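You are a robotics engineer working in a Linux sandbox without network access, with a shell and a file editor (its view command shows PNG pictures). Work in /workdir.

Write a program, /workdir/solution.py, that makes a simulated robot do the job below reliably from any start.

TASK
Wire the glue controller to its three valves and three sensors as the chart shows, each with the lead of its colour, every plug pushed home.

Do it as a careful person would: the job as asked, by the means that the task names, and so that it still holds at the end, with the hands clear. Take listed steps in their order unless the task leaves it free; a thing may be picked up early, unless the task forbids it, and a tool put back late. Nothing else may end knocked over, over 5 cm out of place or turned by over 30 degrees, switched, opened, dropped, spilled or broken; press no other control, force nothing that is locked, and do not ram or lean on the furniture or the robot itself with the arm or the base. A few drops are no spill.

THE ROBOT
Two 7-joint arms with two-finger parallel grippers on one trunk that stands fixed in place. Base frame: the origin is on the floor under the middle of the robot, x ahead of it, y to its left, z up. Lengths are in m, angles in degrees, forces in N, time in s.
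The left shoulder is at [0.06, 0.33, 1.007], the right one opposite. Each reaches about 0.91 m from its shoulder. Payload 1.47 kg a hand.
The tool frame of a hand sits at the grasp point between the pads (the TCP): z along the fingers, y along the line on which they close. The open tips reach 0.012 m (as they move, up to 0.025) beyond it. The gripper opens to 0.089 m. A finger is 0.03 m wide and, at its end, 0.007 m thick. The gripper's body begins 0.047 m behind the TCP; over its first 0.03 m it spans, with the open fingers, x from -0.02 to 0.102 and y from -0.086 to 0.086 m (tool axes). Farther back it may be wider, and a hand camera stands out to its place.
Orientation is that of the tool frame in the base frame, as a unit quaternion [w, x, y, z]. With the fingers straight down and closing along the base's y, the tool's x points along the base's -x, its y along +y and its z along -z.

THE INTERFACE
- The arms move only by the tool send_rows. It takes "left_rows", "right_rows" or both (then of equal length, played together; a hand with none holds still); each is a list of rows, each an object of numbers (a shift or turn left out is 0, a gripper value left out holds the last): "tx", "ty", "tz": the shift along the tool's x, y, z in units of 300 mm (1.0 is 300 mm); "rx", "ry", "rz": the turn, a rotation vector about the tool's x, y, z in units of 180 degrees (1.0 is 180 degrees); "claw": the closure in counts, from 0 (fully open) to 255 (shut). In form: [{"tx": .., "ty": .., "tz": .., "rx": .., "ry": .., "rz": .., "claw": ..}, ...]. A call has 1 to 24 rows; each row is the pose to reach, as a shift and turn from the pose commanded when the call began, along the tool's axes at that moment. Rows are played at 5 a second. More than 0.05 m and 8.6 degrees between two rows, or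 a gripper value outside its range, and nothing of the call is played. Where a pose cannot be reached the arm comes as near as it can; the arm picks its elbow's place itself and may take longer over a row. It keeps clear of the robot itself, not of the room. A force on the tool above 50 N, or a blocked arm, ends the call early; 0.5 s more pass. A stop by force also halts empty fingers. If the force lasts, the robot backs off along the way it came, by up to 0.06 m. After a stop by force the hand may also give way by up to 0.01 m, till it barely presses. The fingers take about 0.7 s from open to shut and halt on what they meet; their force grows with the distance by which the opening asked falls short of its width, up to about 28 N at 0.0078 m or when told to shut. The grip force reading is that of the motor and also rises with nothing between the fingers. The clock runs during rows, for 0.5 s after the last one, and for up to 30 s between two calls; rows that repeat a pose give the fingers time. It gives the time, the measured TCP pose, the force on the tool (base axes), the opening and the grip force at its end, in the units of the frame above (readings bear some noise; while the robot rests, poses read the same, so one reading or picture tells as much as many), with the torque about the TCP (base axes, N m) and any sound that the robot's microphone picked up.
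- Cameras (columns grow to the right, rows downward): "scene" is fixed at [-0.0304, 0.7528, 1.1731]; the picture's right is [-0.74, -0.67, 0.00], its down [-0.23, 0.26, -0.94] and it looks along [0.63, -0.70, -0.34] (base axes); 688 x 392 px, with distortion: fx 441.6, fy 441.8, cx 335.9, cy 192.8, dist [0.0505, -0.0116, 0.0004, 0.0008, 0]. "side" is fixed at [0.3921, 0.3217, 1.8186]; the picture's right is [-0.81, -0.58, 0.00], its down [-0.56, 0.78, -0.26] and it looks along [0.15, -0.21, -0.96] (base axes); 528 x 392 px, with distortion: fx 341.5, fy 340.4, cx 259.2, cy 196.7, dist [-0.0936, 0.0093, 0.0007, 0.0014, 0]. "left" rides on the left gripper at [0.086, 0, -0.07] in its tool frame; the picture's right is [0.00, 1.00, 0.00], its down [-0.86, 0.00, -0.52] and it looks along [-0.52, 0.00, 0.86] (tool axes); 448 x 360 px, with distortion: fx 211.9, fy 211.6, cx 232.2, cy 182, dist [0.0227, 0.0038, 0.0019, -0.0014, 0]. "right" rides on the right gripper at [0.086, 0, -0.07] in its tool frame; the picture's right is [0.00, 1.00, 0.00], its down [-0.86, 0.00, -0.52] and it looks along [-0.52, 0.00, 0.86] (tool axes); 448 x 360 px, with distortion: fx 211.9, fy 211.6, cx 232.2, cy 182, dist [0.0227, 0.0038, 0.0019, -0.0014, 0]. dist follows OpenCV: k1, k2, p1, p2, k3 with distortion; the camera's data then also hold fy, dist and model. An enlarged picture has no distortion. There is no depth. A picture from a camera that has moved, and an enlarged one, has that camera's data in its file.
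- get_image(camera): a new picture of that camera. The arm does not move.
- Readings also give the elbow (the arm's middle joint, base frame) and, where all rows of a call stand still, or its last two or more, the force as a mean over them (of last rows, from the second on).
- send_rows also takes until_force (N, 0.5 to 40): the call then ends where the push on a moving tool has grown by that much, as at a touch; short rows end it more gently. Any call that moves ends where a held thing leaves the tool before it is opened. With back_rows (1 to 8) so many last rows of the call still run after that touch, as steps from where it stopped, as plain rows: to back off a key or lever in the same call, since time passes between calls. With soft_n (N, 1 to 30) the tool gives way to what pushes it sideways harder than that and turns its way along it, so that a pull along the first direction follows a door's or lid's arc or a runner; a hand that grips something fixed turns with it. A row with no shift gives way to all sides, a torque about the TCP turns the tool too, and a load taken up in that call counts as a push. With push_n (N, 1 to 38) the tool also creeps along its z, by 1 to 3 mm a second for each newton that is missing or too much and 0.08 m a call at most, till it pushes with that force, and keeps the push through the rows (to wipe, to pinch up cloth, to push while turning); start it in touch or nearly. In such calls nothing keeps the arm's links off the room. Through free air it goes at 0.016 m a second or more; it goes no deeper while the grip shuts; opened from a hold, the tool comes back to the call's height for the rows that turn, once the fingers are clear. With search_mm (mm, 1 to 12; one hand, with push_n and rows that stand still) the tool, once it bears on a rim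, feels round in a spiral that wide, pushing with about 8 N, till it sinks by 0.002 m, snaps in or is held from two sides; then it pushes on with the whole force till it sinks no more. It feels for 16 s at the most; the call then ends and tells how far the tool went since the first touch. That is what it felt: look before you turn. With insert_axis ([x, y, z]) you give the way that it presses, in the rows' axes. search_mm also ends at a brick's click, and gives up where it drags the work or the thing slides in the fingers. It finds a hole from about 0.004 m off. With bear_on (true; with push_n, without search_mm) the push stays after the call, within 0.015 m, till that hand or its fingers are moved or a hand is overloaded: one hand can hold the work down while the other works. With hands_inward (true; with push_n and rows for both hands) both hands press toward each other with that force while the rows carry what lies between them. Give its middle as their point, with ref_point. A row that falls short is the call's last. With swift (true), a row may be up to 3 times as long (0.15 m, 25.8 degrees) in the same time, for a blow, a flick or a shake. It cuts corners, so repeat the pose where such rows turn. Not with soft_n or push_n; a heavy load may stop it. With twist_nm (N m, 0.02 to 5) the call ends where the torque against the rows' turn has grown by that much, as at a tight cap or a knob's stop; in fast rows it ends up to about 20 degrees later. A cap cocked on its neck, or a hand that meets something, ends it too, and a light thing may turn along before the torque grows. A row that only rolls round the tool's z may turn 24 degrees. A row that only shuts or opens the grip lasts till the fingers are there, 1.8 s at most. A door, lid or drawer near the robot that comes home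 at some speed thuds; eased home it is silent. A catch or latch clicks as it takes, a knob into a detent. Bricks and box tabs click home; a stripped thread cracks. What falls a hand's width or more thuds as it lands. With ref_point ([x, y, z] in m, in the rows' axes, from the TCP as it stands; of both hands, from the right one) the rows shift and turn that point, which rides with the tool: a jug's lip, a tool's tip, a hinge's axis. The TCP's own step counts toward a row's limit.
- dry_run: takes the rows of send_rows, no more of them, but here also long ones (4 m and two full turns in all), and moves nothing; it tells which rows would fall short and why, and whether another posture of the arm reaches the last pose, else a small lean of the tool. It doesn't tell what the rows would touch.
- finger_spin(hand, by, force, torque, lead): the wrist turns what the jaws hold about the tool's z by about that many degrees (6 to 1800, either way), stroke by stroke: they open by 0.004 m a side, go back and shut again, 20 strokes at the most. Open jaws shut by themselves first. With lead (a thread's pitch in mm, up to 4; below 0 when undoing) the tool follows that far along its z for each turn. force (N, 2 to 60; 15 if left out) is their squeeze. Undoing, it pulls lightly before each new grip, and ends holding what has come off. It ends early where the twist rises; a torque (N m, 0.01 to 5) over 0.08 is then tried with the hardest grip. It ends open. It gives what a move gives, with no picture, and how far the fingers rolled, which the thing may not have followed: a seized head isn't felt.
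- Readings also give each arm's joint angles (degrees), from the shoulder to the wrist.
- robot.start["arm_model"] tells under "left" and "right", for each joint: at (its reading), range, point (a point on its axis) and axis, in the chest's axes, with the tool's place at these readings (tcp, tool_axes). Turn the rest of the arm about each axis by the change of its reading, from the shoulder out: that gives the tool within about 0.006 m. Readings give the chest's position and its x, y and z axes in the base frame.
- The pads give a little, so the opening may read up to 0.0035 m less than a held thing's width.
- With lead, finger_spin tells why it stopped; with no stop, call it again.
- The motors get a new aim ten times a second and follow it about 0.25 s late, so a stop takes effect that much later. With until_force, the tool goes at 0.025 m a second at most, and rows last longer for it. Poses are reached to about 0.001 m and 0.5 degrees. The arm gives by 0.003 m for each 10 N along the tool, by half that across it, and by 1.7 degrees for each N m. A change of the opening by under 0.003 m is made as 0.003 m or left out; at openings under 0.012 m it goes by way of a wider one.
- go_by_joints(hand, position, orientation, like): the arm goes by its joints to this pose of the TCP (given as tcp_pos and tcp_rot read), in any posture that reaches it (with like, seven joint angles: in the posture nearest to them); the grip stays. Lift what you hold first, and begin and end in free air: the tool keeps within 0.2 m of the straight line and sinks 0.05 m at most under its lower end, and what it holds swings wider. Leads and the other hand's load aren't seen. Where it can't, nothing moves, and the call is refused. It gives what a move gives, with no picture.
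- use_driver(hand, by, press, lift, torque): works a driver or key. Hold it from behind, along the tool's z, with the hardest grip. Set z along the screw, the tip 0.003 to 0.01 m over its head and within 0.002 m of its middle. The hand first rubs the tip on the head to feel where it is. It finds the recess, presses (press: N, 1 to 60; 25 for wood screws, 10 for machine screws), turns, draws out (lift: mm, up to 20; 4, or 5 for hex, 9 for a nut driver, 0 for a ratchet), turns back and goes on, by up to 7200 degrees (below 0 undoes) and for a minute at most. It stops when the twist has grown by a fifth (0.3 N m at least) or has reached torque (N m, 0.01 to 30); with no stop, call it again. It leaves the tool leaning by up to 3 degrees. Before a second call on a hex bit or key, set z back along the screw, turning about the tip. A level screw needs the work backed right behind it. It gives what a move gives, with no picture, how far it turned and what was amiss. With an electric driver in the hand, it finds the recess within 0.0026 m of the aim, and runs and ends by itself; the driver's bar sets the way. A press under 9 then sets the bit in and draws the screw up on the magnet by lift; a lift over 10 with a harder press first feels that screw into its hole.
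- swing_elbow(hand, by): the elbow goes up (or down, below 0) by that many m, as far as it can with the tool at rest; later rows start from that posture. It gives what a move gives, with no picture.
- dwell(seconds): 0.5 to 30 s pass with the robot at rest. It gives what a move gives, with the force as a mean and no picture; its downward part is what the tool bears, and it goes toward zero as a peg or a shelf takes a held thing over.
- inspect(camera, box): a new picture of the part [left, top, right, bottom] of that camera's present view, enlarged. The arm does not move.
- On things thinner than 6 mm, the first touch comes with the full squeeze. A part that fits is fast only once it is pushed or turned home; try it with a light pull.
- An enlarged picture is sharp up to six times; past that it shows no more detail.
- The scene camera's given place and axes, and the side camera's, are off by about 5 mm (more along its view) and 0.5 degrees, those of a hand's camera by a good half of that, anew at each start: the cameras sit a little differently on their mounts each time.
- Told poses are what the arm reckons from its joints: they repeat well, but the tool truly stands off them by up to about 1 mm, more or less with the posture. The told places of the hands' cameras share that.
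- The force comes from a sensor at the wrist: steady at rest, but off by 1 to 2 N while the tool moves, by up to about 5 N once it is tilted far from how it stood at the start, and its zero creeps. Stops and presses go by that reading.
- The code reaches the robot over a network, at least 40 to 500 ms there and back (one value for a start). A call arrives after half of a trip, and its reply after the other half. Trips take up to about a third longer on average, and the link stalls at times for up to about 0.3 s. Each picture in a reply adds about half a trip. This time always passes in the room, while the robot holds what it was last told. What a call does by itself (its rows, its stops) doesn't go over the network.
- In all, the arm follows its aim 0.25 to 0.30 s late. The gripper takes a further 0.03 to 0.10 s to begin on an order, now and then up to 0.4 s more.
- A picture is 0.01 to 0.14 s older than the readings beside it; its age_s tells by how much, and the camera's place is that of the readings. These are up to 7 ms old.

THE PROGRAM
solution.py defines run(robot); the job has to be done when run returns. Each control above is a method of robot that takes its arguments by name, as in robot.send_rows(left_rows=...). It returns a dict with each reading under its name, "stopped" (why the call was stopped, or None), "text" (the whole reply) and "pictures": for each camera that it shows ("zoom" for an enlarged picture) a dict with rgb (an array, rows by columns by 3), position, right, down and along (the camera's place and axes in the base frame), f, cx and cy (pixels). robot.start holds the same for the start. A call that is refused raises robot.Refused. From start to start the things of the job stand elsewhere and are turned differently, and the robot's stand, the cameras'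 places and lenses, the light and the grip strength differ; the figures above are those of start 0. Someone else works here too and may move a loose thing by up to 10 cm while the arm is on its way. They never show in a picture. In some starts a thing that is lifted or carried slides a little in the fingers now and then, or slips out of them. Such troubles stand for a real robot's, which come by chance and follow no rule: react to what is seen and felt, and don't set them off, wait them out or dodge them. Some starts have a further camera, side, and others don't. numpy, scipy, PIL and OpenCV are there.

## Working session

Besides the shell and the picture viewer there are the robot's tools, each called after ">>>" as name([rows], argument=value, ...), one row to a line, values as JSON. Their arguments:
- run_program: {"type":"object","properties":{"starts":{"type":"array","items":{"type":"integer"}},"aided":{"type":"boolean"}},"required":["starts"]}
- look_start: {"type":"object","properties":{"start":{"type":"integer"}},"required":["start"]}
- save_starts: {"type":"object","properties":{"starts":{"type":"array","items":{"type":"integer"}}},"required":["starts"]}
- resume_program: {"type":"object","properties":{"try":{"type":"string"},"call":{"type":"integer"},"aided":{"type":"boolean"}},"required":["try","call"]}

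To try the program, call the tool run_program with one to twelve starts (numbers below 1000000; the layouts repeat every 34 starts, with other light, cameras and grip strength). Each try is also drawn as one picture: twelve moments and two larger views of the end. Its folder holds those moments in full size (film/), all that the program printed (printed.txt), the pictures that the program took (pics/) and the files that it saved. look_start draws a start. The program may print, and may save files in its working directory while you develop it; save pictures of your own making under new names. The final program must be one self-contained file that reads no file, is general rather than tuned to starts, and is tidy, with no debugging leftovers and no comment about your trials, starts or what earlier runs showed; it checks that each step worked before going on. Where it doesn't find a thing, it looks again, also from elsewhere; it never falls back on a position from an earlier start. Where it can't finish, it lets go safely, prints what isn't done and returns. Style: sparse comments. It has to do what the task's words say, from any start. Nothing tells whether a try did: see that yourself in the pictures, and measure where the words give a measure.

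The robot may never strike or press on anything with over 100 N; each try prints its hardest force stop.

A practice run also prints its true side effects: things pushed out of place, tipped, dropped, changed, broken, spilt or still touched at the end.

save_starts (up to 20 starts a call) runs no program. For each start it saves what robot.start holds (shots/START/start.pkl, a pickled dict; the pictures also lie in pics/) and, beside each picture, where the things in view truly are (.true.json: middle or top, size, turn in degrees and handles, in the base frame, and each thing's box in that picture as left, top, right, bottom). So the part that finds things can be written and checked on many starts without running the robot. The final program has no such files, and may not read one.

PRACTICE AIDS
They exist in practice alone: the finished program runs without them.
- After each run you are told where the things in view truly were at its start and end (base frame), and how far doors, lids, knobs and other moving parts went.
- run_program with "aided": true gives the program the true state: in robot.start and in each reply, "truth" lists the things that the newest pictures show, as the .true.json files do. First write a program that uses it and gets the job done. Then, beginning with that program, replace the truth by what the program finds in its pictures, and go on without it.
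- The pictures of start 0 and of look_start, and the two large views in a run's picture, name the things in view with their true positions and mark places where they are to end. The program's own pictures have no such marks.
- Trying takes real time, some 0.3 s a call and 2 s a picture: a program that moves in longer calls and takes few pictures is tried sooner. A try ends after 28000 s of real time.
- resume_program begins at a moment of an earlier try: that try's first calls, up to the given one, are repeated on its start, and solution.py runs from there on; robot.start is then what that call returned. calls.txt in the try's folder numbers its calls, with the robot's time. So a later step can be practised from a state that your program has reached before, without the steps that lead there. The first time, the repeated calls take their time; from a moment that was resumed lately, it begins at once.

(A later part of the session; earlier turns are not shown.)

```bash
cd /workdir; head -c 29000 src/f_job.py
```

```text
POSTURE = (20, -35, 0, 142, 0, 52, 20)
VIEWPOINTS = ((.245, .26), (.21, .19), (.27, .33))
SEARCH = [(0, 0)] + [(r * np.sin(a), r * np.cos(a)) for r, n in ((.0022, 6),) for a in np.arange(n) * 2 * np.pi / n]


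class Job:
    def __init__(self, robot):
        self.arms = Arms(robot)
        self.rig = self.plan = self.rig_views = self.held = None
        self.tints, self.seats = {}, {}

    def find_rig(self):
        arms = self.arms
        views = [camera for camera, _ in arms.cameras.values()]
        for x, y, z in ((.44, -.03, 1.), (.5, .08, 1.04), (.4, -.12, 1.08)):
            arms.move({hand: np.array([x, y + .25 * side, z, 0, 45, 0]) for hand, side in SIDE.items()})
            views += [arms.look(hand, box) for hand in SIDE for box in ([0, 0, 250, 200], [198, 0, 448, 200])]
            rig = find_rig(views)
            if rig is None:
                continue
            for out, along, heading, roll in ((.17, .16, 0, -30), (.17, .33, 0, 30), (.16, .27, -70, 0)):
                arms.move({hand: rig.pose(out, side * along, .17, side * heading, PITCH, side * roll) for hand, side in SIDE.items()})
                views += [arms.look(hand) for hand in SIDE]
            mounts, seen = calibrate(rig, views)
            if len(seen) >= 10:
                self.rig, self.plan, self.rig_views, arms.mounts = rig, Planner(arms, rig), views, mounts
                return True
        return False

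    def feel_table(self):
        """Touches a bare spot with each hand, and sets the rig's height and the cameras by it."""
        arms, rig, clutter = self.arms, self.rig, self.plan.clutter
        heights, space = [], np.min(list(clutter.space.values()), 0)
        for hand, side in SIDE.items():
            out, along = np.mgrid[.1:.22:.005, .12:.42:.005].reshape(2, -1)
            spots = rig.at(out, side * along, .0075)
            spot = spots[np.argmax(np.minimum(clutter.read(space, spots), 30) - 20 * np.abs(along - .25))]
            resting = Grip(shift=13).pose(posed(spot, rig.yaw, 0))
            arms.move({hand: shifted(resting, .012 * UP)}, opening=.02)
            if arms.move({hand: shifted(resting, -.014 * UP)}, step=.002, until_force=4):
                heights.append(arms.measured(hand)[2] - resting[2] + rig.table + .0015)
            dbg('touch', hand, np.array(heights), rig.table, arms.force(hand))  #DBG
            arms.move({hand: shifted(resting, .1 * UP)})
        if heights:
            arms.mounts, _ = calibrate(rig, self.rig_views, np.mean(heights))
        dbg('rig', rig.origin, rig.yaw, arms.mounts['left'] * 1e3, arms.mounts['right'] * 1e3)  #DBG

    def survey(self, viewpoint=0):
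        """Looks over the table with both hands, for the loose plugs and the cables."""
        arms, rig, plan = self.arms, self.rig, self.plan
        out, along = VIEWPOINTS[viewpoint % len(VIEWPOINTS)]
        lookouts, views = {hand: rig.pose(out, side * along, .3, 0, 22) for hand, side in SIDE.items()}, []
        arms.move(lookouts, opening=.0888)
        for hand in SIDE:
            arms.unwind(hand, lookouts[hand], POSTURE)
        for hand in SIDE:
            tiles = [arms.look(hand, box) for box in ([0, 0, 268, 215], [180, 0, 448, 215])]
            self.tints[hand] = table_tint(tiles, rig)
            views += [classify(tile, self.tints[hand], rig.table) for tile in tiles]
        for socket in list(plan.filled):
            if any(locate_socket(view, rig.socket(socket), rig.yaw, .005) is not None for view in views):
                dbg('EMPTY', socket)  #DBG
                plan.filled.remove(socket)
        plan.clutter, plan.solid, plan.plugs = Clutter(views, rig), rig.solid(plan.filled), {}
        for colour in filter(plan.free_sockets, CHART):
            loose, found = len(plan.free_sockets(colour)), []
            for lift, least in ((0, .6), (.025, .6), (0, .45))[:3 - viewpoint % 2]:
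                if len(found) < loose:
                    found += [f for view in views for f in find_plugs(view, colour, rig, lift, least)]
                    found = [f for f in distinct(found) if not self.is_seated(colour, f[1])]
            plan.plugs[colour] = [pose for _, pose in found[:loose]]
        dbg_survey(self, views)  #DBG

    def is_seated(self, colour, plug):
        out, along, _ = self.rig.local(plug[:3])
        sockets = self.plan.filled & set(PATTERN if colour in ('black', 'white') else CHART[colour])
        near = any(abs(along - self.rig.along[socket]) < .05 for socket in sockets)
        return near and out < .03 and abs(wrap(plug[3] - self.rig.yaw)) < 25

    def hover(self, step, spot, sideways=0.):
        hand, other = step.hand, OTHER[step.hand]
        self.arms.move({hand: self.plan.above(spot, sideways), other: self.plan.parking(other)}, opening=.029)
        return classify(self.arms.look(hand, [107, 2, 357, 202]), self.tints[hand], self.rig.table)

    def measure_plug(self, step):
        """Measures the plug from two places above it; gives the last view and its pose, or no pose if it is gone."""
        rig, plug, sightings = self.rig, step.spot, []
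        outward = (self.arms.shoulders[step.hand] - plug[:3]) @ direction(plug[3] + 90)
        for sideways in (.06 * np.sign(outward), 0):
            view, found = self.hover(step, plug, sideways), []
            for lift in (0, .02, .04):
                found = found or [p for _, p in distinct(find_plugs(view, step.colour, rig, lift))
                                  if span(p - plug) < .03 and abs(wrap(p[3] - plug[3])) < 30]
            if not found:
                dbg('not found at hover', sideways)  #DBG
                return view, []
            seen = min(found, key=lambda p: span(p - plug))
            plug = posed(seen[:3], plug[3] + wrap(seen[3] - plug[3]), 0)
            sightings.append((view, seen[:3]))
        free = posed(crossing([(view.position, point) for view, point in sightings]), plug[3], 0)
        for gap, spread in ((2., [.001, .001, .002, 2, 8]), (.9, [.0005, .0005, .001, 1, 3])):
            scores = [plug_score(view, step.colour, gap) for view, _ in sightings]
            score, free = climb(lambda poses: sum(s(poses) for s in scores) / 2, free, spread)
        dbg_plug(self, 'hover %.2f' % score, step.colour, free)  #DBG
        height = free[2] - rig.table
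        if score < .5 or not -.008 < height < .07:
            return view, []
        if height < .0135 and abs(free[4]) < 5.5:
            ray = free[:3] - view.position
            free = posed(free[:3] + ray * (.0075 - height) / ray[2], free[3], 0)
        free[2] = max(free[2], rig.table + .0075)
        return view, [free]

    def examine(self, step):
        """Looks at the spot from close by, and settles on a grip; false if there is no good one."""
        grips = CABLE_GRIPS if step.beyond else PLUG_GRIPS
        view, spots = (self.hover(step, step.spot), []) if step.beyond else self.measure_plug(step)
        out, along, _ = self.rig.local(step.spot[:3])
        clutter = Clutter([view], self.rig, ((out - .08, out + .08), (along - .08, along + .08)), 0)
        if step.beyond:
            for spot in clutter.cables(step.colour, 5):
                turn = wrap(2 * (spot[3] - step.spot[3])) / 2
                if span(spot - step.spot) < .025 and abs(turn) < 35:
                    spots.append(posed(spot[:3], step.spot[3] + turn, 0))
        choices = [(*self.plan.choose_grip(step.hand, step.colour, spot, grips, clutter, True), spot) for spot in spots]
        cost, grip, spot = min(choices, key=lambda c: c[0] + 20 * span(c[2] - step.spot), default=(np.inf, None, None))
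        dbg_grip(self, step, view, cost, grip, spot)  #DBG
        if grip is None:
            self.plan.missed_grips.append((step.grip, step.spot))
            return False
        if cost > step.grip.cost + step.crowding + 2.5:
            self.plan.crowded.append((cost, step.spot))
            return False
        step.spot, step.grip = spot, grip
        step.alone = not step.beyond and self.plan.crowding(step.colour, spot, grip, clutter, True) < .5
        return True

    def pick(self, step):
        arms, hand, grip = self.arms, step.hand, step.grip
        pose, start = grip.pose(step.spot), grip.pose(step.spot, .06)
        while not self.plan.is_clear(start, .003, .03) and start[2] < self.rig.table + .2:
            start[2] += .01
        stopped = arms.move({hand: [start, grip.pose(step.spot, .022)]}, opening=grip.opening * 1e-3, step=.025)
        stopped = stopped or arms.move({hand: pose}, step=.005, until_force=5)
        off = arms.measured(hand) - pose
        if off[2] < .0055 - grip.lift * 5e-4 and span(off) < .004:
            arms.move({hand: shifted(arms.aim[hand], .0007 * stopped * UP)}, opening=0)
            dbg('closed', arms.width(hand), 'short', off[2], bool(stopped))  #DBG
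            if grip.widths[0] < arms.width(hand) < (DIAGONAL if step.alone else grip.widths[1]):
                centre = [.013 - grip.shift * 1e-3, 0, -.0232 - grip.lift * 1e-3 - max(off[2], 0)]
                self.held = frame(0, PITCH, 0).T @ np.array([centre, [1, 0, 0]]).T
                return True
        dbg('pick failed', off, stopped)  #DBG
        self.plan.missed_grips.append((grip, step.spot))
        self.let_go(hand, grip.opening * 1e-3, start)
        return False

    def let_go(self, hand, opening, leave):
        self.arms.move({hand: self.arms.aim[hand]}, opening=max(opening, self.arms.width(hand) + .004))
        self.arms.move({hand: leave}, step=.025)

    def holds(self, hand):
        return self.arms.width(hand) > .002

    def carry(self, step):
        """Lifts a lead clear of the others and lays it out anew on the way to the goal; false if it caught or slipped."""
        arms, plan, hand = self.arms, self.plan, step.hand
        up, across, down = plan.route(step)
        plan.crowded = []
        if not arms.pull(hand, up, min(6 + 4 * plan.snags[step.colour], 26)):
            if self.holds(hand):
                dbg('SNAG', arms.force(hand))  #DBG
                plan.snags[step.colour] += 1
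                plan.missed_grips.append((step.grip, step.spot))
            return False
        dbg_hang(self, step, 'risen', across)  #DBG
        if across is not None and (arms.glide(hand, across) or arms.move({hand: down}, step=.022)):
            return False
        return self.holds(hand)

    def set_down(self, hand, opening):
        """Lowers what a hand holds to the table, nearer to the shoulder if need be, and lets go."""
        arms, rig = self.arms, self.rig
        here, easy = arms.aim[hand], rig.pose(.2, .3 * SIDE[hand], 0)
        for share in (0, .15, .4, .8):
            x, y, _, heading, _, _ = here + share * (easy - here)
            low = np.array([x, y, rig.table + .031, heading, PITCH, 0])
            while not self.plan.is_clear(low, .005):
                low = shifted(low, -.01 * direction(rig.yaw))
            arms.move({hand: [np.r_[low[:2], arms.aim[hand][2], low[3:]], low]}, step=.02, until_force=4)
            if arms.aim[hand][2] < rig.table + .08:
                break
        self.let_go(hand, opening, shifted(low, .09 * UP))

    def put_back(self, step):
        """Finds a good place for a plug that would not go in."""
        self.arms.move({OTHER[step.hand]: self.plan.parking(OTHER[step.hand])})
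        step.socket, step.spot = None, self.held_plug(step.hand)
        self.plan.aim_goal(step)
        if self.plan.can_do(step):
            self.carry(step)

    def held_plug(self, hand):
        pose = self.arms.measured(hand)
        centre, axis = (frame(*pose[3:]) @ self.held).T
        return posed(pose[:3] + centre, bearing(axis), np.degrees(np.arcsin(axis[2])))

    def sight(self, step, doubt):
        """Measures the held plug and its socket with both cameras; gives the socket's place, or None.
        doubt is by how many degrees the plug may have tipped in the fingers."""
        arms, rig, hand = self.arms, self.rig, step.hand
        expected, socket = self.held_plug(hand), rig.socket(step.socket)
        corners = np.array(list(product((-.016, .016), repeat=3)))
        points = np.r_[socket + corners * [.3, 1, 1], expected[:3] + .02 * direction(*expected[3:]) + corners]
        own, side = views = [classify(arms.look_at(h, points), self.tints[h], rig.table) for h in (hand, OTHER[hand])]
        seen = [locate_socket(view, socket, rig.yaw, .007, .75) for view in views]
        if seen[0] is not None:
            ray = seen[0] - own.position
            socket = own.position + ray * (socket[2] - own.position[2]) / ray[2]
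        if seen[1] is not None:
            ray, off = unit(seen[1] - side.position), socket - side.position
            side.position = side.position + off - ray * (off @ ray)
        plug = expected
        for gap, spread, count in ((1.8, [.004, .0007, .003, 0, 6], 400), (.8, [.001, .0004, .001, 0, 3], 150),
                                   (.3, [.0003, .0002, .0003, 0, 1.5], 150)):
            scores = [nose_score(view, plug, gap) for view in views]
            _, plug = climb(lambda poses: sum(s(poses) for s in scores), plug, spread, 12, count)
        fits = [float(s(plug[None])[0]) for s in scores]
        dbg_sight(self, step, views, plug, expected, socket, seen, fits)  #DBG
        if min(fits) < .12:
            return None
        tipped = plug[4] - expected[4]
        axis = direction(plug[3], plug[4] - tipped * np.exp(-(tipped / 6) ** 2) * 4 / (4 + doubt ** 2))
        centre, pose = plug[:3] + .022 * (direction(*plug[3:]) - axis), arms.measured(hand)
        self.held = frame(*pose[3:]).T @ np.array([centre - pose[:3], axis]).T
        return socket

    def aligned(self, nose, roll, dip=1.):
        """The hand's pose that puts the middle of the held plug's nose at a point, dipping by a few degrees."""
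        centre, axis = self.held.T
        pitch = np.degrees(np.arctan2(axis[2], axis[0])) - dip
        return posed(nose - frame(self.rig.yaw, pitch, roll) @ (centre + .022 * axis), self.rig.yaw, pitch, roll)

    def giving(self, force, most):
        """A short shift that gives way to side forces, and goes on toward a push of 23 N."""
        ahead = direction(self.rig.yaw)
        push = -force @ ahead
        return .0003 * (force + push * ahead) + ahead * np.clip((23 - push) * .0004, 0, most)

    def push(self, hand, socket, roll):
        """Pushes the held plug in by short steps; tells how it ended."""
        arms, ahead = self.arms, direction(self.rig.yaw)
        near = self.aligned(socket - .009 * ahead, roll)
        arms.settle(hand, near)
        arms.heard, zero, nose = '', arms.force(hand), socket - .001 * ahead
        dips = [1., 4., -2., 7.]
        for _ in range(20):
            stopped = arms.move({hand: self.aligned(nose, roll, dips[0])}, step=.003, turn=1.5, hold=1, pressing=True)
            force, plug = arms.force(hand) - zero, self.held_plug(hand)
            push, depth = -force @ ahead, (plug[:3] + .027 * direction(*plug[3:]) - socket) @ ahead
            dbg('   push %.1f mm' % (depth * 1e3), force.round(1), dips[0], arms.heard)  #DBG
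            if 'snap' in arms.heard:
                arms.move({hand: shifted(arms.aim[hand], .0003 * force)}, pressing=True)
                return 'home'
            jammed = push > 20.5 or depth > .0125
            if stopped or push > 12 and depth < .003 or jammed and len(dips) == 1:
                break
            nose, dips = nose + self.giving(force, 0 if jammed else .002), dips[int(jammed):]
        arms.move({hand: shifted(arms.aim[hand], (near - arms.aim[hand])[:3] @ ahead * ahead)}, step=.004, pressing=True)
        return 'rim' if depth < .003 and not stopped else 'stuck'

    def off_seat(self, seat):
        return shifted(seat, .05 * UP - .025 * direction(self.rig.yaw))

    def press_home(self, socket):
        """Takes a seated plug as it was left, and pushes it once more."""
        arms, (hand, seat) = self.arms, self.seats[socket]
        other, above = OTHER[hand], shifted(self.off_seat(seat), .04 * UP)
        arms.move({hand: above, other: self.plan.parking(other)}, opening=.026)
        arms.move({hand: shifted(seat, (self.off_seat(seat) - seat)[:3] * .6)}, step=.02)
        arms.move({hand: seat}, step=.008, until_force=6)
        zero, arms.heard = arms.force(hand), ''
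        if arms.arrived(hand, seat):
            arms.move({hand: seat}, opening=0)
            for _ in range(9):
                force = arms.force(hand) - zero
                dbg('   press', socket, force.round(1), arms.width(hand), ((arms.measured(hand) - seat)[:3] * 1e3).round(1), arms.heard)  #DBG
                if -force @ direction(self.rig.yaw) > 18.5 or arms.width(hand) < .012:
                    break
                arms.move({hand: shifted(arms.aim[hand], self.giving(force, .003))}, step=.003, hold=1, pressing=True)
            arms.move({hand: shifted(arms.aim[hand], .00035 * force)}, step=.004, pressing=True)
        self.let_go(hand, .026, [self.off_seat(seat), above])

    def plug_in(self, step):
        arms, rig, plan, hand = self.arms, self.rig, self.plan, step.hand
        roll, side = plan.socket_roll(hand, step.socket), -SIDE[hand]
        standoff = plan.socket_pose(step.socket, STANDOFF, roll)
        if not arms.can_follow({hand: plan.socket_pose(step.socket, -.015, roll)}):
            return False
        arms.move({OTHER[hand]: rig.pose(.16, rig.along[step.socket] + side * .29, .15, 0, PITCH, -side * 30)})
        for doubt in (1, 3, 3):
            arms.move({hand: standoff}, step=.015)
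            socket = self.sight(step, doubt) if self.holds(hand) and arms.arrived(hand, standoff, 3) else None
            if socket is None:
                return False
            home = self.aligned(socket + .005 * direction(rig.yaw), roll)
            if abs(home[4] - PITCH) > 13 or room(home, .016, rig.solid(())) < .001:
                dbg('held askew', home, room(home, .016, rig.solid(())))  #DBG
                return False
            for across, up in SEARCH if doubt > 1 else SEARCH[:1]:
                ended = self.push(hand, socket + across * direction(rig.yaw + 90) + up * UP, roll)
                dbg('PUSH', step.socket, ended)  #DBG
                if ended != 'rim' or not self.holds(hand):
                    break
            if ended == 'home':
                plan.filled.add(step.socket)
                self.seats[step.socket] = hand, arms.measured(hand)
                self.let_go(hand, .025, self.off_seat(arms.aim[hand]))
                return True
        arms.move({hand: standoff}, step=.015)
        return False

    def do(self, step):
        """Does a step; true if a plug went home."""
        plan, hand = self.plan, step.hand
        dbg_step(self, step)  #DBG
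        if not self.examine(step) or not self.pick(step):
            return False
        if step.grip.rough and step.socket:
            step.socket = None
            plan.aim_goal(step)
        if self.carry(step) and step.socket:
            if self.plug_in(step):
                return True
            plan.missed_sockets.append((hand, step.socket))
            if self.holds(hand):
                self.put_back(step)
        if self.holds(hand):
            plan.used_places.append((step.colour, self.arms.aim[hand][:3]))
            self.set_down(hand, step.grip.opening * 1e-3)
        return False

    def wire(self):
        self.survey()
        self.feel_table()
        plan, fruitless, pressed = self.plan, 0, False
        for _ in range(64):
            self.survey(fruitless // 2)
            if fruitless > 20 or pressed and not self.unplugged():
                return
            pressed = not self.unplugged()
            if pressed:
                for socket in PATTERN:
                    self.press_home(socket)
                continue
            step = next(filter(plan.can_do, plan.steps()[:25]), None)
            plan.stalled = step is None
            done = step and self.do(step)
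            fruitless = 0 if done else fruitless + 1
            if step:
                plan.idle_steps[step.colour] = 0 if done else plan.idle_steps[step.colour] + 1

    def unplugged(self):
        return [socket for socket in PATTERN if socket not in self.plan.filled]

    def release(self):
        """Lays down what a hand still holds."""
        for hand in SIDE:
            if self.holds(hand) and self.arms.width(hand) < DIAGONAL:
                self.set_down(hand, .025)


def run(robot):
    job = Job(robot)
    if not job.find_rig():
        print('Nothing is wired: the sockets were not found.')
        return
    for _ in range(3):
        try:
            job.wire()
            break
        except robot.Refused as refusal:
            print('The robot refused a call:', refusal)
            job.release()
    print('Not plugged: ' + ', '.join(job.unplugged()) if job.unplugged() else 'All twelve plugs are home.')
```

```bash
cd /workdir; cat dev/dbg.py dev/top.py dev/build.sh dev/stats.py dev/lg.sh dev/edit.py dev/resume.py dev/plan_off.py; ls runs/026_start56 | head -80
```

```text
import pickle, os
np.set_printoptions(suppress=True, precision=4, linewidth=200)
LOG = open('log.txt', 'w')
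STATE = {'n': 0, 'truth': [], 'clock': 0, 'calls': 0}
def dbg(*a):
    print('[%d %.0f]' % (STATE['calls'], STATE['clock']), *[('%.4f' % x if isinstance(x, float) else x) for x in a], file=LOG, flush=True)
def dbg_move(arms, paths, k):
    r = arms.reply
    for h, path in paths.items():
        q = path[k:k + 24][-1]; e = (arms.measured(h) - q) * [1e3, 1e3, 1e3, 1, 1, 1]
        dbg('   mv', h[0], q.round(3).tolist(), 'err', e.round(1).tolist() if np.abs(e).max() > 1.6 else '', 'F', r[h + '_force'], 'w', r[h + '_grip_width'], np.round(r[h + '_joint angles']).astype(int).tolist(), (r['stopped'] or '')[:90], r.get('heard') or '')
def true_near(colour, p):
    T = [t for t in STATE['truth'] if t['name'] == colour + ' plug']
    if not T: return 'no truth'
    t = min(T, key=lambda t: np.linalg.norm(np.array(t['centre']) - p[:3]))
    return 'true-est %s tilt %d' % (((np.array(t['centre']) - p[:3]) * 1e3).round(1).tolist(), t['tilt'] - 90)
def dbg_plug(job, tag, colour, p):
    dbg(tag, job.rig.local(p[:3]), p[3:].round(1), true_near(colour, p))
def keep(name, job, views, **more):
    STATE['n'] += 1
    pickle.dump(dict(pics=[(v.raw, v.hand) for v in views], rig=(job.rig.origin, job.rig.yaw, job.rig.along, job.arms.mounts), tints=job.tints, filled=set(job.plan.filled), truth=STATE['truth'], **more), open('%03d_%s.pkl' % (STATE['calls'], name), 'wb'))
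def dbg_survey(job, views):
    keep('map', job, views, plugs=job.plan.plugs)
    dbg('MAP', ' '.join('%s:%s' % (c[:3], ','.join('(%.0f %.0f %.0f)' % (*job.rig.local(p[:3])[:2] * 1e3, wrap(p[3])) for p in P)) for c, P in job.plan.plugs.items()))
def dbg_sight(job, step, views, plug, expected, socket, seen, fits):
    keep('sight', job, views, plug=plug, expected=expected, socket=step.socket, colour=step.colour)
    dbg('sight est-exp', ((plug - expected) * [1e3, 1e3, 1e3, 1, 1]).round(1), 'tilt %.1f' % plug[4], 'socket', ((socket - job.rig.socket(step.socket)) * 1e3).round(1), [s is not None for s in seen], np.round(fits, 2), true_near(step.colour, plug))
def loc(job, p):
    return '-' if p is None else '(%.0f %.0f %.0f)' % (*job.rig.local(p[:3])[:2] * 1e3, p[3])
def gname(g):
    return None if g is None else 'sh%d li%g ro%g op%d%s' % (g.shift, g.lift, g.roll, g.opening, ' rough' * g.rough)
LIMIT = 99
def dbg_step(job, s):
    STATE['steps'] = STATE.get('steps', 0) + 1
    if STATE['steps'] > LIMIT: raise SystemError('step limit')
    dbg('STEP', s.colour, s.hand, 'cost %.1f' % s.cost, loc(job, s.spot), gname(s.grip), 'beyond %.2f%s' % (s.beyond, ' back' * int(s.backward)), '->', s.socket or loc(job, s.goal), 'landing', loc(job, s.landing))
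def dbg_grip(job, step, view, cost, grip, spot):
    keep('hover', job, [view], spot=spot, colour=step.colour)
    dbg('grip %.1f' % cost, gname(grip), loc(job, spot))
def dbg_hang(job, step, tag, across):
    if across is None or not HANG_PICS: return
    r = job.arms.robot.get_image(camera='scene'); pose = job.arms.measured(step.hand)
    T = [(np.array(t['centre']) - pose[:3]) for t in STATE['truth'] if t['name'] == step.colour + ' plug']
    dbg('hang', tag, 'pitch %.0f' % pose[4], [(np.array([d @ direction(pose[3]), d @ direction(pose[3] + 90), d[2]]) * 1e3).round().tolist() for d in T])
def dbg_tops(job):
    views = []
    for a in (.063, .29):
        if a < .1:
            for h, side in SIDE.items():
                job.arms.move({h: job.rig.pose(.075, side * a, .16), OTHER[h]: job.plan.parking(OTHER[h])}, opening=.03)
                views.append(job.arms.look_at(h, job.rig.at([[-.01], [.05]], side * a + np.array([-.06, .06]), .052).reshape(-1, 3)))
        else:
            job.arms.move({h: job.rig.pose(.075, side * a, .16) for h, side in SIDE.items()})
            views += [job.arms.look_at(h, job.rig.at([[-.01], [.05]], side * a + np.array([-.1, .1]), .052).reshape(-1, 3)) for h, side in SIDE.items()]
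    keep('tops', job, views)
HANG_PICS = False
_view_init = View.__init__
def _init(self, picture, hand):
    _view_init(self, picture, hand); self.raw = picture
View.__init__ = _init
class Spy:
    def __init__(s, robot): s._r = robot
    def __getattr__(s, name):
        a = getattr(s._r, name)
        if name in ('start', 'Refused'): return a
        def f(**k):
            r = a(**k); STATE['calls'] += 1
            if r.get('truth'): STATE['truth'] = r['truth']
            if 'clock' in r: STATE['clock'] = r['clock']
            return r
        return f
_run = run
def run(robot):
    try: _run(Spy(robot))
    except Exception:
        import traceback; dbg(traceback.format_exc()); print(traceback.format_exc()[-600:])
"""top.py run_dir out.png [call numbers...] : the surveys as seen from above"""
import sys, glob, pickle, os
import numpy as np, cv2
sys.path.insert(0, '/workdir/dev')
from data import lib
L = lib()
def load(f):
    d = pickle.load(open(f, 'rb'))
    o, yaw, along, m = d['rig']
    rig = L['Rig'](o, yaw); rig.along = along
    return d, rig, [L['View'](p, h).remount(m[h]) for p, h in d['pics']]
def top(f, step=.0016, A=.52):
    d, rig, views = load(f)
    out, along = np.mgrid[-.03:.34:step, A:-A:-step]
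    grid = rig.at(out, along, .004)
    img = np.zeros(out.shape + (3,), np.float32); best = np.zeros(out.shape)
    for v in views:
        s = v.sample(cv2.GaussianBlur(v.rgb, (0, 0), .7), grid)
        w = L['unit'](v.position - grid)[..., 2] * ~np.isnan(s[..., 0])
        img = np.where((w > best)[..., None], s, img); best = np.maximum(w, best)
    img = np.ascontiguousarray(np.clip(img * 150 / np.median(img.max(2)), 0, 255).astype(np.uint8)[..., ::-1])
    for c, P in d.get('plugs', {}).items():
        for p in P:
            u, a, _ = rig.local(p[:3] + .034 * L['direction'](p[3]))
            cv2.circle(img, (int((A - a) / step), int((u + .03) / step)), 2, (255, 0, 255), -1)
    cv2.putText(img, os.path.basename(f)[:3], (3, 14), 0, .5, (0, 255, 255), 1)
    return img
if __name__ == '__main__':
    from mont import mont
    files = sorted(glob.glob(sys.argv[1] + '/*_map.pkl'), key=lambda f: int(os.path.basename(f).split('_')[0]))
    if len(sys.argv) > 3: files = [f for f in files if os.path.basename(f).split('_')[0].lstrip('0') in sys.argv[3:]]
    else: files = files[1:13]
    mont([top(f) for f in files], sys.argv[2], 2)
#!/bin/bash
cd /workdir
if [ "$1" = final ]; then cat src/[a-z]_*.py | grep -v '#DBG' > solution.py
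else cat src/[a-z]_*.py dev/dbg.py $1 > solution.py; fi
python3 -m py_compile solution.py
import re, glob, sys
tot={}
keys=['STEP','rough','beyond','pick failed','SNAG','EMPTY','rim','stuck','askew','not found','held thing','reach','thud']
print('%-18s'%'run', 'time', *[k[:6].rjust(6) for k in keys])
for p in sys.argv[1:]:
  for f in sorted(glob.glob('runs/%s*/log.txt'%p)):
    L=open(f).read().splitlines(); c={}
    c['STEP']=sum('STEP' in l for l in L)
    c['rough']=sum('STEP' in l and 'rough' in l for l in L)
    c['beyond']=sum('STEP' in l and 'beyond 0.00' not in l for l in L)
    for k in keys[3:]: c[k]=sum(k in l and 'dry' not in l for l in L)
    t=re.match(r'\[\d+ (\d+)',[l for l in L if l.startswith('[')][-1])[1]
    print('%-18s'%f[5:-8], t.rjust(4), *[('%6d'%c[k] if c[k] else '     .') for k in keys])
    for k in keys: tot[k]=tot.get(k,0)+c[k]
    tot['n']=tot.get('n',0)+1
print('%-18s'%('mean of %d'%tot['n']),'    ', *['%6.2f'%(tot[k]/tot['n']) for k in keys])
#!/bin/bash
for r in "$@"; do echo; echo "== $r"; grep -v '   mv\|   push\|   press\|unwound\|MAP\|sight\|hover [0-9]\|closed\|grip [0-4]\.\|touch\|rig ' $r/log.txt | grep '^\[' | sed 's/ sh0 li0 ro0 op29//; s/ beyond 0.00//; s/ landing -//; s/STEP //; s/cost //' | cut -c1-130 | awk '/PUSH/ && /home/ {printf " +"; next} {printf "\n%s",$0}'; done
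def edit(p, *pairs):
    p='/workdir/src/'+p; s=open(p).read()
    for a,b in pairs:
        if isinstance(a,tuple):
            i=s.index(a[0]); j=s.index(a[1],i); s=s[:i]+b+s[j:]
        else:
            assert s.count(a)==1,(p,a,s.count(a)); s=s.replace(a,b)
    open(p,'w').write(s)
"""resume.py map.pkl [extra.py] : builds solution.py so that it goes on from that survey"""
import sys, pickle, subprocess
import numpy as np
d = pickle.load(open(sys.argv[1], 'rb')); o, yaw, along, m = d['rig']
code = f'''
def _find_rig(self):
    self.rig = Rig({o.tolist()}, {float(yaw)}); self.rig.along = { {k: float(v) for k, v in along.items()} }
    self.arms.mounts = {{h: np.array(v) for h, v in { {k: v.tolist() for k, v in m.items()} }.items()}}
    self.plan = Planner(self.arms, self.rig); self.plan.filled = set({sorted(d['filled'])})
    return True
Job.find_rig = _find_rig
Job.feel_table = lambda self: None
_arms_init = Arms.__init__
def _ainit(self, robot):
    pics = {{}}
    for h in SIDE:
        r = robot.get_image(camera=h); pics[h] = r['pictures'][h]
    robot.start = dict(robot.send_rows(left_rows=[{{'tx': 0}}]), pictures=pics)
    robot.start.setdefault('chest position', [0, 0, 1.0069])
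    _arms_init(self, robot)
    for h in SIDE: self.aim[h] = self.measured(h, 0)
    self.cameras = {{h: (View(pics[h], h), self.aim[h]) for h in SIDE}}
Arms.__init__ = _ainit
'''
if len(sys.argv) > 2: code += open(sys.argv[2]).read()
open('/tmp/resume_extra.py', 'w').write(code)
subprocess.run(['/workdir/dev/build.sh', '/tmp/resume_extra.py'])
"""plan_off.py map.pkl ... : the planner's best steps, offline"""
import sys, time, pickle
import numpy as np
sys.path.insert(0, '/workdir/dev')
from top import load, L
np.set_printoptions(suppress=True, precision=3, linewidth=200)
L['dbg'] = lambda *a: None
class FakeRobot:
    start = pickle.load(open('/workdir/shots/0/start.pkl', 'rb'))
def planner(f):
    d, rig, views = load(f)
    views = [L['classify'](v, d['tints'][v.hand], rig.table) for v in views]
    arms = L['Arms'](FakeRobot())
    plan = L['Planner'](arms, rig); plan.filled = set(d['filled'])
    plan.clutter = L['Clutter'](views, rig); plan.plugs = d['plugs']; plan.solid = rig.solid(plan.filled)
    return plan, rig, views, d
def loc(rig, p):
    return '-' if p is None else '(%.0f %.0f %.0f)' % (*rig.local(p[:3])[:2] * 1e3, p[3])
def gname(g):
    return None if g is None else 'sh%d li%g ro%g op%d%s' % (g.shift, g.lift, g.roll, g.opening, ' rough' * g.rough)
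if __name__ == '__main__':
    for f in sys.argv[1:]:
        t = time.time(); plan, rig, views, d = planner(f); t1 = time.time()
        S = plan.steps(); t2 = time.time()
        print(f, 'load %.1f plan %.1f' % (t1 - t, t2 - t1), 'x', rig.origin, plan.filled)
        print('  ', ' '.join('%s:%s' % (c, ','.join(loc(rig, p) for p in P)) for c, P in plan.plugs.items()))
        for s in S[:6]:
            print('   ', s.colour, s.hand, 'cost %.1f' % s.cost, loc(rig, s.spot), gname(s.grip), 'beyond %.2f%s' % (s.beyond, ' back' * int(s.backward)), '->', s.socket or loc(rig, s.goal), 'landing', loc(rig, s.landing))
        up, ac, down = plan.route(S[0])
        for p in up + [ac] * (ac is not None) + down: print('      ', rig.local(p[:3]), p[3:].round(), 'spare %.3f' % plan.arms.spare_reach(S[0].hand, p), 'room %.3f' % L['room'](p, .02, plan.solid))
023_map.pkl
034_map.pkl
039_hover.pkl
051_sight.pkl
057_sight.pkl
086_sight.pkl
1045_map.pkl
1050_hover.pkl
1063_sight.pkl
1080_map.pkl
1085_hover.pkl
1095_sight.pkl
1111_map.pkl
1250_map.pkl
127_map.pkl
132_hover.pkl
144_sight.pkl
150_sight.pkl
181_sight.pkl
227_map.pkl
232_hover.pkl
244_sight.pkl
262_map.pkl
267_hover.pkl
276_sight.pkl
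293_map.pkl
298_hover.pkl
310_sight.pkl
316_sight.pkl
346_sight.pkl
390_map.pkl
395_hover.pkl
408_sight.pkl
425_map.pkl
430_hover.pkl
439_sight.pkl
451_map.pkl
456_hover.pkl
465_sight.pkl
475_sight.pkl
514_sight.pkl
532_map.pkl
537_hover.pkl
549_sight.pkl
555_sight.pkl
588_sight.pkl
634_map.pkl
639_hover.pkl
651_sight.pkl
659_sight.pkl
674_map.pkl
679_hover.pkl
691_sight.pkl
709_map.pkl
714_hover.pkl
724_sight.pkl
741_map.pkl
746_hover.pkl
758_sight.pkl
775_map.pkl
780_hover.pkl
789_sight.pkl
805_map.pkl
810_hover.pkl
822_sight.pkl
842_map.pkl
847_hover.pkl
857_sight.pkl
882_map.pkl
888_hover.pkl
901_sight.pkl
916_map.pkl
921_hover.pkl
933_sight.pkl
943_sight.pkl
987_sight.pkl
calls.txt
film
film.png
log.txt
```

```bash
cd /workdir; awk -v a=30 -v b=110 '{n=substr($1,2)+0} n>=a && n<=b' runs/026_start56/log.txt | cut -c1-260 | head -120
```

```text
[30 37]    mv l [0.386, 0.13, 1.04, -0.04, 22.0, 0.0] err  F [0.2, -0.1, -0.2] w 0.0887 [16, -35, 19, 141, -1, 54, 34]  
[30 37]    mv r [0.386, -0.39, 1.04, -0.04, 22.0, 0.0] err  F [-0.2, 0.0, -0.1] w 0.0887 [19, -54, -25, 150, -23, 59, 8]  
[34 37] MAP red:(63 -265 54),(109 -237 59) yel:(251 230 -98),(201 224 -98) blu:(122 -53 112),(76 -34 111) gre:(134 241 -124),(93 213 -126) whi:(155 -214 104),(210 -222 97) bla:(216 -73 -87),(166 -71 -86)
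[35 37] STEP blue right cost 0.7 (122 -53 112) sh0 li0 ro0 op29 beyond 0.00 -> port 3 landing (100 -150 -77)
[36 44]    mv r [0.48, -0.27, 0.845, 112.356, 30.0, 0.0] err  F [0.2, -0.4, -0.1] w 0.0288 [101, -54, -98, 126, -29, 60, -90]  
[36 44]    mv l [0.3, 0.53, 1.07, 0.0, 20.0, 0.0] err  F [-0.1, -0.1, 0.1] w 0.0284 [3, -58, -33, 141, -22, 73, -18]  
[38 45]    mv r [0.535, -0.247, 0.845, 112.901, 30.0, 0.0] err  F [0.3, -0.6, 0.1] w 0.0288 [114, -57, -103, 113, -29, 63, -90]  
[38 45]    mv l [0.3, 0.53, 1.07, 0.0, 20.0, 0.0] err  F [0.0, -0.1, 0.1] w 0.0284 [3, -58, -33, 141, -22, 73, -18]  
[39 45] hover 0.98 [ 0.1227 -0.0529  0.0083] [112.   -0.6] true-est [1.8, -0.0, -0.5] tilt 0
[39 45] grip 0.0 sh0 li0 ro0 op29 (123 -53 112)
[40 47]    mv r [0.513, -0.195, 0.793, 111.959, 30.0, 0.0] err  F [-0.3, -0.4, -0.1] w 0.0288 [120, -59, -108, 120, -33, 52, -84]  
[41 49]    mv r [0.513, -0.195, 0.771, 111.959, 30.0, 0.0] err  F [0.1, -0.3, 0.3] w 0.0288 [121, -60, -111, 120, -35, 50, -84]  
[42 50]    mv r [0.513, -0.195, 0.771, 111.959, 30.0, 0.0] err  F [-0.1, -0.3, 0.6] w 0.0151 [121, -60, -111, 120, -35, 50, -84]  
[42 50] closed 0.0151 short 0.0000 False
[43 70]    mv r [0.585, -0.145, 1.245, 19.436, 30.0, 0.0] err [-0.9, -2.1, 0.3, 0.1, 0.3, -0.1] F [-0.3, 0.0, -0.2] w 0.0151 [81, -7, -56, 87, -9, 67, 5]  
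[44 74]    mv r [0.594, -0.304, 1.253, 2.832, 30.0, 0.0] err  F [-0.2, 0.2, 0.0] w 0.0151 [74, -16, -57, 89, -20, 70, 12]  
[45 80]    mv r [0.516, -0.109, 0.845, -0.04, 30.0, 0.0] err [0.4, 2.0, 0.3, 0.2, 0.1, 0.3] F [-0.3, -0.1, 0.4] w 0.0151 [63, 10, -38, 139, -47, 9, 71]  
[46 81]    mv r [0.536, -0.109, 0.815, -0.04, 30.0, 0.0] err  F [0.0, 0.1, 0.3] w 0.0151 [61, 19, -38, 136, -41, 2, 67]  
[48 84]    mv l [0.471, 0.181, 0.89, -0.04, 30.0, -30.0] err  F [0.2, -0.3, 0.2] w 0.0284 [79, -24, -62, 162, 20, -8, 0]  
[49 85]    mv r [0.536, -0.109, 0.815, -0.04, 30.0, 0.0] err  F [0.0, -0.2, 0.4] w 0.0151 [61, 19, -38, 136, -41, 2, 67]  
[51 85] sight est-exp [-3.1  0.1  2.7 -0.  -1.2] tilt -1.0 socket [0.8 0.5 0. ] [True, False] [0.29 0.81] true-est [3.0, -0.9, -2.2] tilt 0
[52 87]    mv r [0.591, -0.109, 0.814, -0.04, 29.269, 0.0] err  F [-0.2, 0.2, 0.6] w 0.0151 [44, 24, -23, 126, -31, 5, 55]  
[53 88]    mv r [0.599, -0.109, 0.814, -0.04, 29.269, 0.0] err [-7.0, 0.6, -1.3, 0.2, -0.6, -0.0] F [-14.2, -1.7, 4.0] w 0.0151 [43, 24, -21, 126, -30, 6, 54]  
[53 88]    push -3.2 mm [-14.   -1.9   3.4] 1.0000 
[54 90]    mv r [0.591, -0.109, 0.814, -0.04, 29.269, 0.0] err  F [-0.7, 0.1, -0.1] w 0.0151 [44, 24, -23, 126, -31, 5, 55]  
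[54 90] PUSH port 3 rim
[55 91]    mv r [0.536, -0.109, 0.815, -0.04, 30.0, 0.0] err  F [-0.2, 0.1, 0.2] w 0.0151 [62, 19, -39, 136, -40, 2, 67]  
[57 91] sight est-exp [ 0.1  0.4  0.3  0.  -0.4] tilt -0.6 socket [0.9 0.8 0. ] [True, False] [0.29 0.77] true-est [3.7, -0.9, -2.8] tilt 0
[58 93]    mv r [0.591, -0.109, 0.813, -0.04, 29.554, 0.0] err  F [0.0, 0.2, 0.0] w 0.0151 [44, 24, -23, 126, -31, 5, 55]  
[59 94]    mv r [0.599, -0.109, 0.813, -0.04, 29.554, 0.0] err [-6.9, 0.8, -0.8, 0.2, -0.7, -0.0] F [-13.9, -1.5, 3.9] w 0.0151 [43, 24, -22, 126, -30, 6, 54]  
[59 94]    push -3.2 mm [-13.9  -1.7   3.9] 1.0000 
[60 95]    mv r [0.591, -0.109, 0.813, -0.04, 29.554, 0.0] err  F [0.0, 0.1, 0.2] w 0.0151 [45, 24, -24, 126, -31, 5, 55]  
[60 95] PUSH port 3 rim
[61 96]    mv r [0.591, -0.109, 0.815, -0.04, 29.554, 0.0] err  F [0.1, 0.0, 0.1] w 0.0151 [45, 24, -23, 126, -31, 5, 55]  
[62 98]    mv r [0.599, -0.109, 0.815, -0.04, 29.554, 0.0] err [-3.1, 0.2, 0.1, -0.1, -0.1, -0.1] F [-7.1, -0.8, 2.6] w 0.0151 [44, 24, -23, 125, -30, 6, 54]  
[62 98]    push 0.9 mm [-7.2 -0.8  2.5] 1.0000 
[63 98]    mv r [0.601, -0.109, 0.816, -0.04, 29.554, 0.0] err [-4.6, 0.5, -0.5, -0.1, -0.4, -0.1] F [-9.6, -1.6, 2.6] w 0.0151 [43, 24, -22, 125, -30, 7, 54]  
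[63 98]    push 1.3 mm [-9.7 -1.6  2.5] 1.0000 
[64 100]    mv r [0.603, -0.11, 0.817, -0.04, 29.554, 0.0] err [-5.5, 1.1, -1.1, 0.0, -0.6, -0.1] F [-13.2, -1.5, 3.6] w 0.0151 [43, 24, -21, 125, -29, 7, 53]  
[64 100]    push 2.3 mm [-13.3  -1.5   3.5] 1.0000 
[65 101]    mv r [0.591, -0.11, 0.817, -0.04, 29.554, 0.0] err  F [0.0, 0.0, 0.1] w 0.0151 [45, 23, -24, 126, -31, 6, 56]  
[65 101] PUSH port 3 rim
[66 102]    mv r [0.591, -0.107, 0.814, -0.04, 29.554, 0.0] err  F [0.0, 0.0, 0.1] w 0.0151 [46, 24, -24, 126, -31, 5, 56]  
[67 103]    mv r [0.599, -0.107, 0.814, -0.04, 29.554, 0.0] err [-7.0, 1.2, -1.3, 0.1, -0.6, -0.1] F [-14.3, -1.2, 4.1] w 0.0151 [44, 24, -22, 125, -30, 6, 55]  
[67 103]    push -3.2 mm [-14.3  -1.2   4. ] 1.0000 
[68 104]    mv r [0.591, -0.107, 0.814, -0.04, 29.554, 0.0] err  F [-0.1, 0.1, 0.0] w 0.0151 [46, 24, -24, 126, -31, 5, 56]  
[68 104] PUSH port 3 rim
[69 105]    mv r [0.591, -0.107, 0.812, -0.04, 29.554, 0.0] err  F [0.1, 0.4, 0.0] w 0.0151 [46, 24, -24, 126, -31, 5, 56]  
[70 106]    mv r [0.599, -0.107, 0.812, -0.04, 29.554, 0.0] err [-6.9, 1.0, -1.7, 0.2, -0.6, -0.2] F [-12.7, -0.3, 2.6] w 0.0151 [44, 25, -22, 125, -30, 6, 54]  
[70 106]    push -3.1 mm [-12.8  -0.7   2.6] 1.0000 
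[71 107]    mv r [0.591, -0.107, 0.812, -0.04, 29.554, 0.0] err  F [-0.8, -0.2, 0.3] w 0.0151 [46, 24, -24, 126, -31, 5, 56]  
[71 107] PUSH port 3 rim
[72 108]    mv r [0.591, -0.109, 0.811, -0.04, 29.554, 0.0] err  F [-0.1, 0.2, 0.0] w 0.0151 [46, 24, -24, 126, -31, 5, 56]  
[73 110]    mv r [0.599, -0.109, 0.811, -0.04, 29.554, 0.0] err [-6.8, 1.5, -0.6, -0.0, -0.6, -0.2] F [-14.5, -1.5, 4.5] w 0.0151 [44, 25, -23, 126, -30, 6, 55]  
[73 110]    push -3.0 mm [-14.4  -1.7   4.5] 1.0000 
[74 110]    mv r [0.591, -0.109, 0.811, -0.04, 29.554, 0.0] err  F [0.0, 0.3, 0.0] w 0.0151 [46, 24, -25, 126, -31, 5, 56]  
[74 110] PUSH port 3 rim
[75 111]    mv r [0.591, -0.111, 0.812, -0.04, 29.554, 0.0] err  F [0.1, 0.1, 0.0] w 0.0151 [46, 24, -25, 127, -31, 5, 56]  
[76 113]    mv r [0.599, -0.111, 0.812, -0.04, 29.554, 0.0] err [-6.9, 1.7, -1.0, -0.0, -0.6, -0.2] F [-16.8, -1.5, 5.0] w 0.0151 [44, 24, -22, 126, -30, 6, 54]  
[76 113]    push -3.1 mm [-16.9  -1.6   5. ] 1.0000 
[77 114]    mv r [0.591, -0.111, 0.812, -0.04, 29.554, 0.0] err  F [-0.5, 0.3, 0.1] w 0.0151 [45, 24, -24, 126, -31, 5, 56]  
[77 114] PUSH port 3 rim
[78 115]    mv r [0.591, -0.111, 0.814, -0.04, 29.554, 0.0] err  F [-0.1, 0.4, -0.1] w 0.0151 [45, 24, -24, 126, -31, 5, 55]  
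[79 116]    mv r [0.599, -0.111, 0.814, -0.04, 29.554, 0.0] err [-3.4, 1.9, 1.1, 0.2, -0.0, 0.2] F [-7.0, 1.5, 3.9] w 0.0151 [44, 24, -23, 126, -30, 6, 54]  
[79 116]    push 0.6 mm [-6.9  1.1  4. ] 1.0000 
[80 117]    mv r [0.601, -0.11, 0.816, -0.04, 29.554, 0.0] err [-4.4, 1.7, -0.1, 0.3, -0.2, 0.1] F [-9.0, 0.8, 3.7] w 0.0151 [43, 24, -22, 125, -30, 6, 54]  
[80 117]    push 1.5 mm [-8.9  0.4  3.8] 1.0000 
[81 118]    mv r [0.603, -0.11, 0.817, -0.04, 29.554, 0.0] err [-5.8, 1.3, -1.1, 0.4, -0.5, 0.0] F [-11.7, 1.3, 3.3] w 0.0151 [42, 24, -21, 125, -29, 6, 53]  
[81 118]    push 2.0 mm [-11.6   0.9   3.4] 1.0000 
[82 119]    mv r [0.605, -0.11, 0.818, -0.04, 29.554, 0.0] err [-7.2, 1.3, -1.9, 0.2, -0.6, -0.0] F [-13.9, 0.0, 2.8] w 0.0151 [42, 24, -21, 125, -29, 7, 53]  
[82 119]    push 2.6 mm [-13.8  -0.4   2.9] 1.0000 
[83 120]    mv r [0.591, -0.11, 0.818, -0.04, 29.554, 0.0] err  F [-0.2, 0.3, -0.2] w 0.0151 [45, 23, -24, 127, -31, 5, 55]  
[83 120] PUSH port 3 rim
[84 122]    mv r [0.536, -0.109, 0.815, -0.04, 30.0, 0.0] err  F [0.2, 0.4, -0.2] w 0.0151 [61, 19, -38, 136, -40, 2, 67]  
[86 122] sight est-exp [-0.2 -0.4 -1.2 -0.   3.7] tilt 3.0 socket [0.8 0.8 0. ] [True, False] [0.28 0.6 ] true-est [3.3, -0.6, -0.7] tilt 0
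[87 124]    mv r [0.592, -0.108, 0.815, -0.04, 26.62, 0.0] err  F [0.1, 0.0, 0.0] w 0.0151 [40, 23, -18, 125, -26, 9, 50]  
[88 125]    mv r [0.6, -0.108, 0.815, -0.04, 26.62, 0.0] err [-6.8, 0.4, -1.5, 0.0, -0.6, 0.0] F [-14.1, -1.9, 3.7] w 0.0151 [38, 24, -16, 124, -24, 10, 48]  
[88 125]    push -3.0 mm [-14.2  -1.9   3.7] 1.0000 
[89 126]    mv r [0.592, -0.108, 0.815, -0.04, 26.62, 0.0] err  F [0.0, 0.1, 0.3] w 0.0151 [40, 23, -18, 125, -25, 9, 49]  
[89 126] PUSH port 3 rim
[90 127]    mv r [0.592, -0.108, 0.817, -0.04, 26.62, 0.0] err  F [-0.3, 0.1, 0.0] w 0.0151 [40, 23, -18, 125, -25, 9, 49]  
[91 128]    mv r [0.6, -0.108, 0.817, -0.04, 26.62, 0.0] err [-2.8, -0.0, 0.2, -0.2, -0.1, 0.1] F [-7.6, -1.8, 3.3] w 0.0151 [38, 24, -16, 124, -24, 10, 48]  
[91 128]    push 1.2 mm [-7.3 -1.9  3.3] 1.0000 
[92 130]    mv r [0.602, -0.109, 0.818, -0.04, 26.62, 0.0] err [-4.3, 0.5, -0.6, -0.2, -0.3, 0.1] F [-9.8, -1.6, 2.9] w 0.0151 [38, 24, -16, 123, -24, 11, 47]  
[92 130]    push 1.6 mm [-9.5 -1.7  2.9] 1.0000 
[93 130]    mv r [0.604, -0.11, 0.819, -0.04, 26.62, 0.0] err [-5.8, 1.1, -1.2, -0.1, -0.6, 0.0] F [-11.7, -1.2, 2.5] w 0.0151 [37, 24, -15, 123, -24, 11, 47]  
[93 130]    push 2.0 mm [-11.4  -1.3   2.5] 1.0000 
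[94 132]    mv r [0.606, -0.11, 0.819, -0.04, 26.62, 0.0] err [-7.0, 1.5, -1.8, 0.0, -0.7, -0.1] F [-15.0, -1.7, 3.5] w 0.0151 [37, 24, -15, 123, -23, 12, 46]  
[94 132]    push 2.7 mm [-14.7  -1.8   3.5] 1.0000 
[95 133]    mv r [0.592, -0.11, 0.819, -0.04, 26.62, 0.0] err  F [0.1, 0.1, -0.1] w 0.0151 [39, 22, -18, 125, -25, 10, 49]  
[95 133] PUSH port 3 rim
[96 134]    mv r [0.592, -0.107, 0.816, -0.04, 26.62, 0.0] err  F [-0.1, 0.3, 0.1] w 0.0151 [40, 23, -18, 125, -25, 10, 50]  
[97 135]    mv r [0.6, -0.107, 0.816, -0.04, 26.62, 0.0] err [-6.8, 1.3, -1.4, 0.2, -0.5, 0.1] F [-15.8, -1.1, 4.9] w 0.0151 [38, 24, -16, 124, -24, 10, 48]  
[97 135]    push -3.0 mm [-15.7  -1.4   4.8] 1.0000 
[98 136]    mv r [0.592, -0.107, 0.816, -0.04, 26.62, 0.0] err  F [-0.2, 0.3, 0.0] w 0.0151 [40, 23, -18, 125, -25, 9, 49]  
[98 136] PUSH port 3 rim
[99 137]    mv r [0.592, -0.107, 0.813, -0.04, 26.62, 0.0] err  F [0.0, 0.1, 0.0] w 0.0151 [40, 24, -18, 125, -25, 9, 49]  
[100 139]    mv r [0.6, -0.107, 0.813, -0.04, 26.62, 0.0] err [-7.2, -0.4, -1.2, 0.0, -0.5, 0.0] F [-14.1, -1.8, 3.9] w 0.0151 [39, 24, -16, 124, -24, 10, 48]  
[100 139]    push -3.4 mm [-14.1  -1.9   3.9] 1.0000 
[101 140]    mv r [0.592, -0.107, 0.813, -0.04, 26.62, 0.0] err  F [-0.1, 0.1, -0.3] w 0.0151 [40, 24, -18, 125, -25, 9, 50]  
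[101 140] PUSH port 3 rim
[102 140]    mv r [0.592, -0.108, 0.812, -0.04, 26.62, 0.0] err  F [0.0, 0.2, 0.0] w 0.0151 [40, 24, -18, 125, -25, 9, 49]  
[103 142]    mv r [0.6, -0.108, 0.812, -0.04, 26.62, 0.0] err [-7.0, 0.8, -1.2, -0.1, -0.6, -0.1] F [-14.7, -2.4, 4.0] w 0.0151 [39, 24, -16, 124, -24, 10, 48]  
[103 142]    push -3.2 mm [-14.7  -2.6   4. ] 1.0000 
[104 143]    mv r [0.592, -0.108, 0.812, -0.04, 26.62, 0.0] err  F [-0.8, 0.2, -0.3] w 0.0151 [40, 24, -18, 125, -25, 9, 49]  
[104 143] PUSH port 3 rim
[105 144]    mv r [0.592, -0.11, 0.813, -0.04, 26.62, 0.0] err  F [0.0, 0.1, -0.1] w 0.0151 [40, 24, -18, 125, -25, 9, 49]  
[106 145]    mv r [0.6, -0.11, 0.813, -0.04, 26.62, 0.0] err [-7.0, 0.9, -0.3, -0.1, -0.6, 0.0] F [-14.2, -1.6, 3.9] w 0.0151 [38, 24, -16, 124, -24, 10, 48]  
[106 145]    push -3.2 mm [-14.2  -1.7   4. ] 1.0000 
[107 146]    mv r [0.592, -0.11, 0.813, -0.04, 26.62, 0.0] err  F [-0.1, 0.0, 0.0] w 0.0151 [40, 23, -18, 125, -25, 9, 49]  
[107 146] PUSH port 3 rim
[108 147]    mv r [0.592, -0.11, 0.816, -0.04, 26.62, 0.0] err  F [0.1, 0.3, 0.0] w 0.0151 [40, 23, -18, 125, -25, 9, 49]  
[109 148]    mv r [0.6, -0.11, 0.816, -0.04, 26.62, 0.0] err [-6.9, 0.7, -1.6, -0.1, -0.6, 0.0] F [-14.2, -1.6, 3.9] w 0.0151 [38, 23, -16, 124, -24, 10, 48]  
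[109 148]    push -3.1 mm [-14.3  -1.9   3.9] 1.0000 
[110 150]    mv r [0.592, -0.11, 0.816, -0.04, 26.62, 0.0] err  F [0.2, 0.3, -0.3] w 0.0151 [40, 23, -18, 125, -25, 9, 49]  
[110 150] PUSH port 3 rim
```

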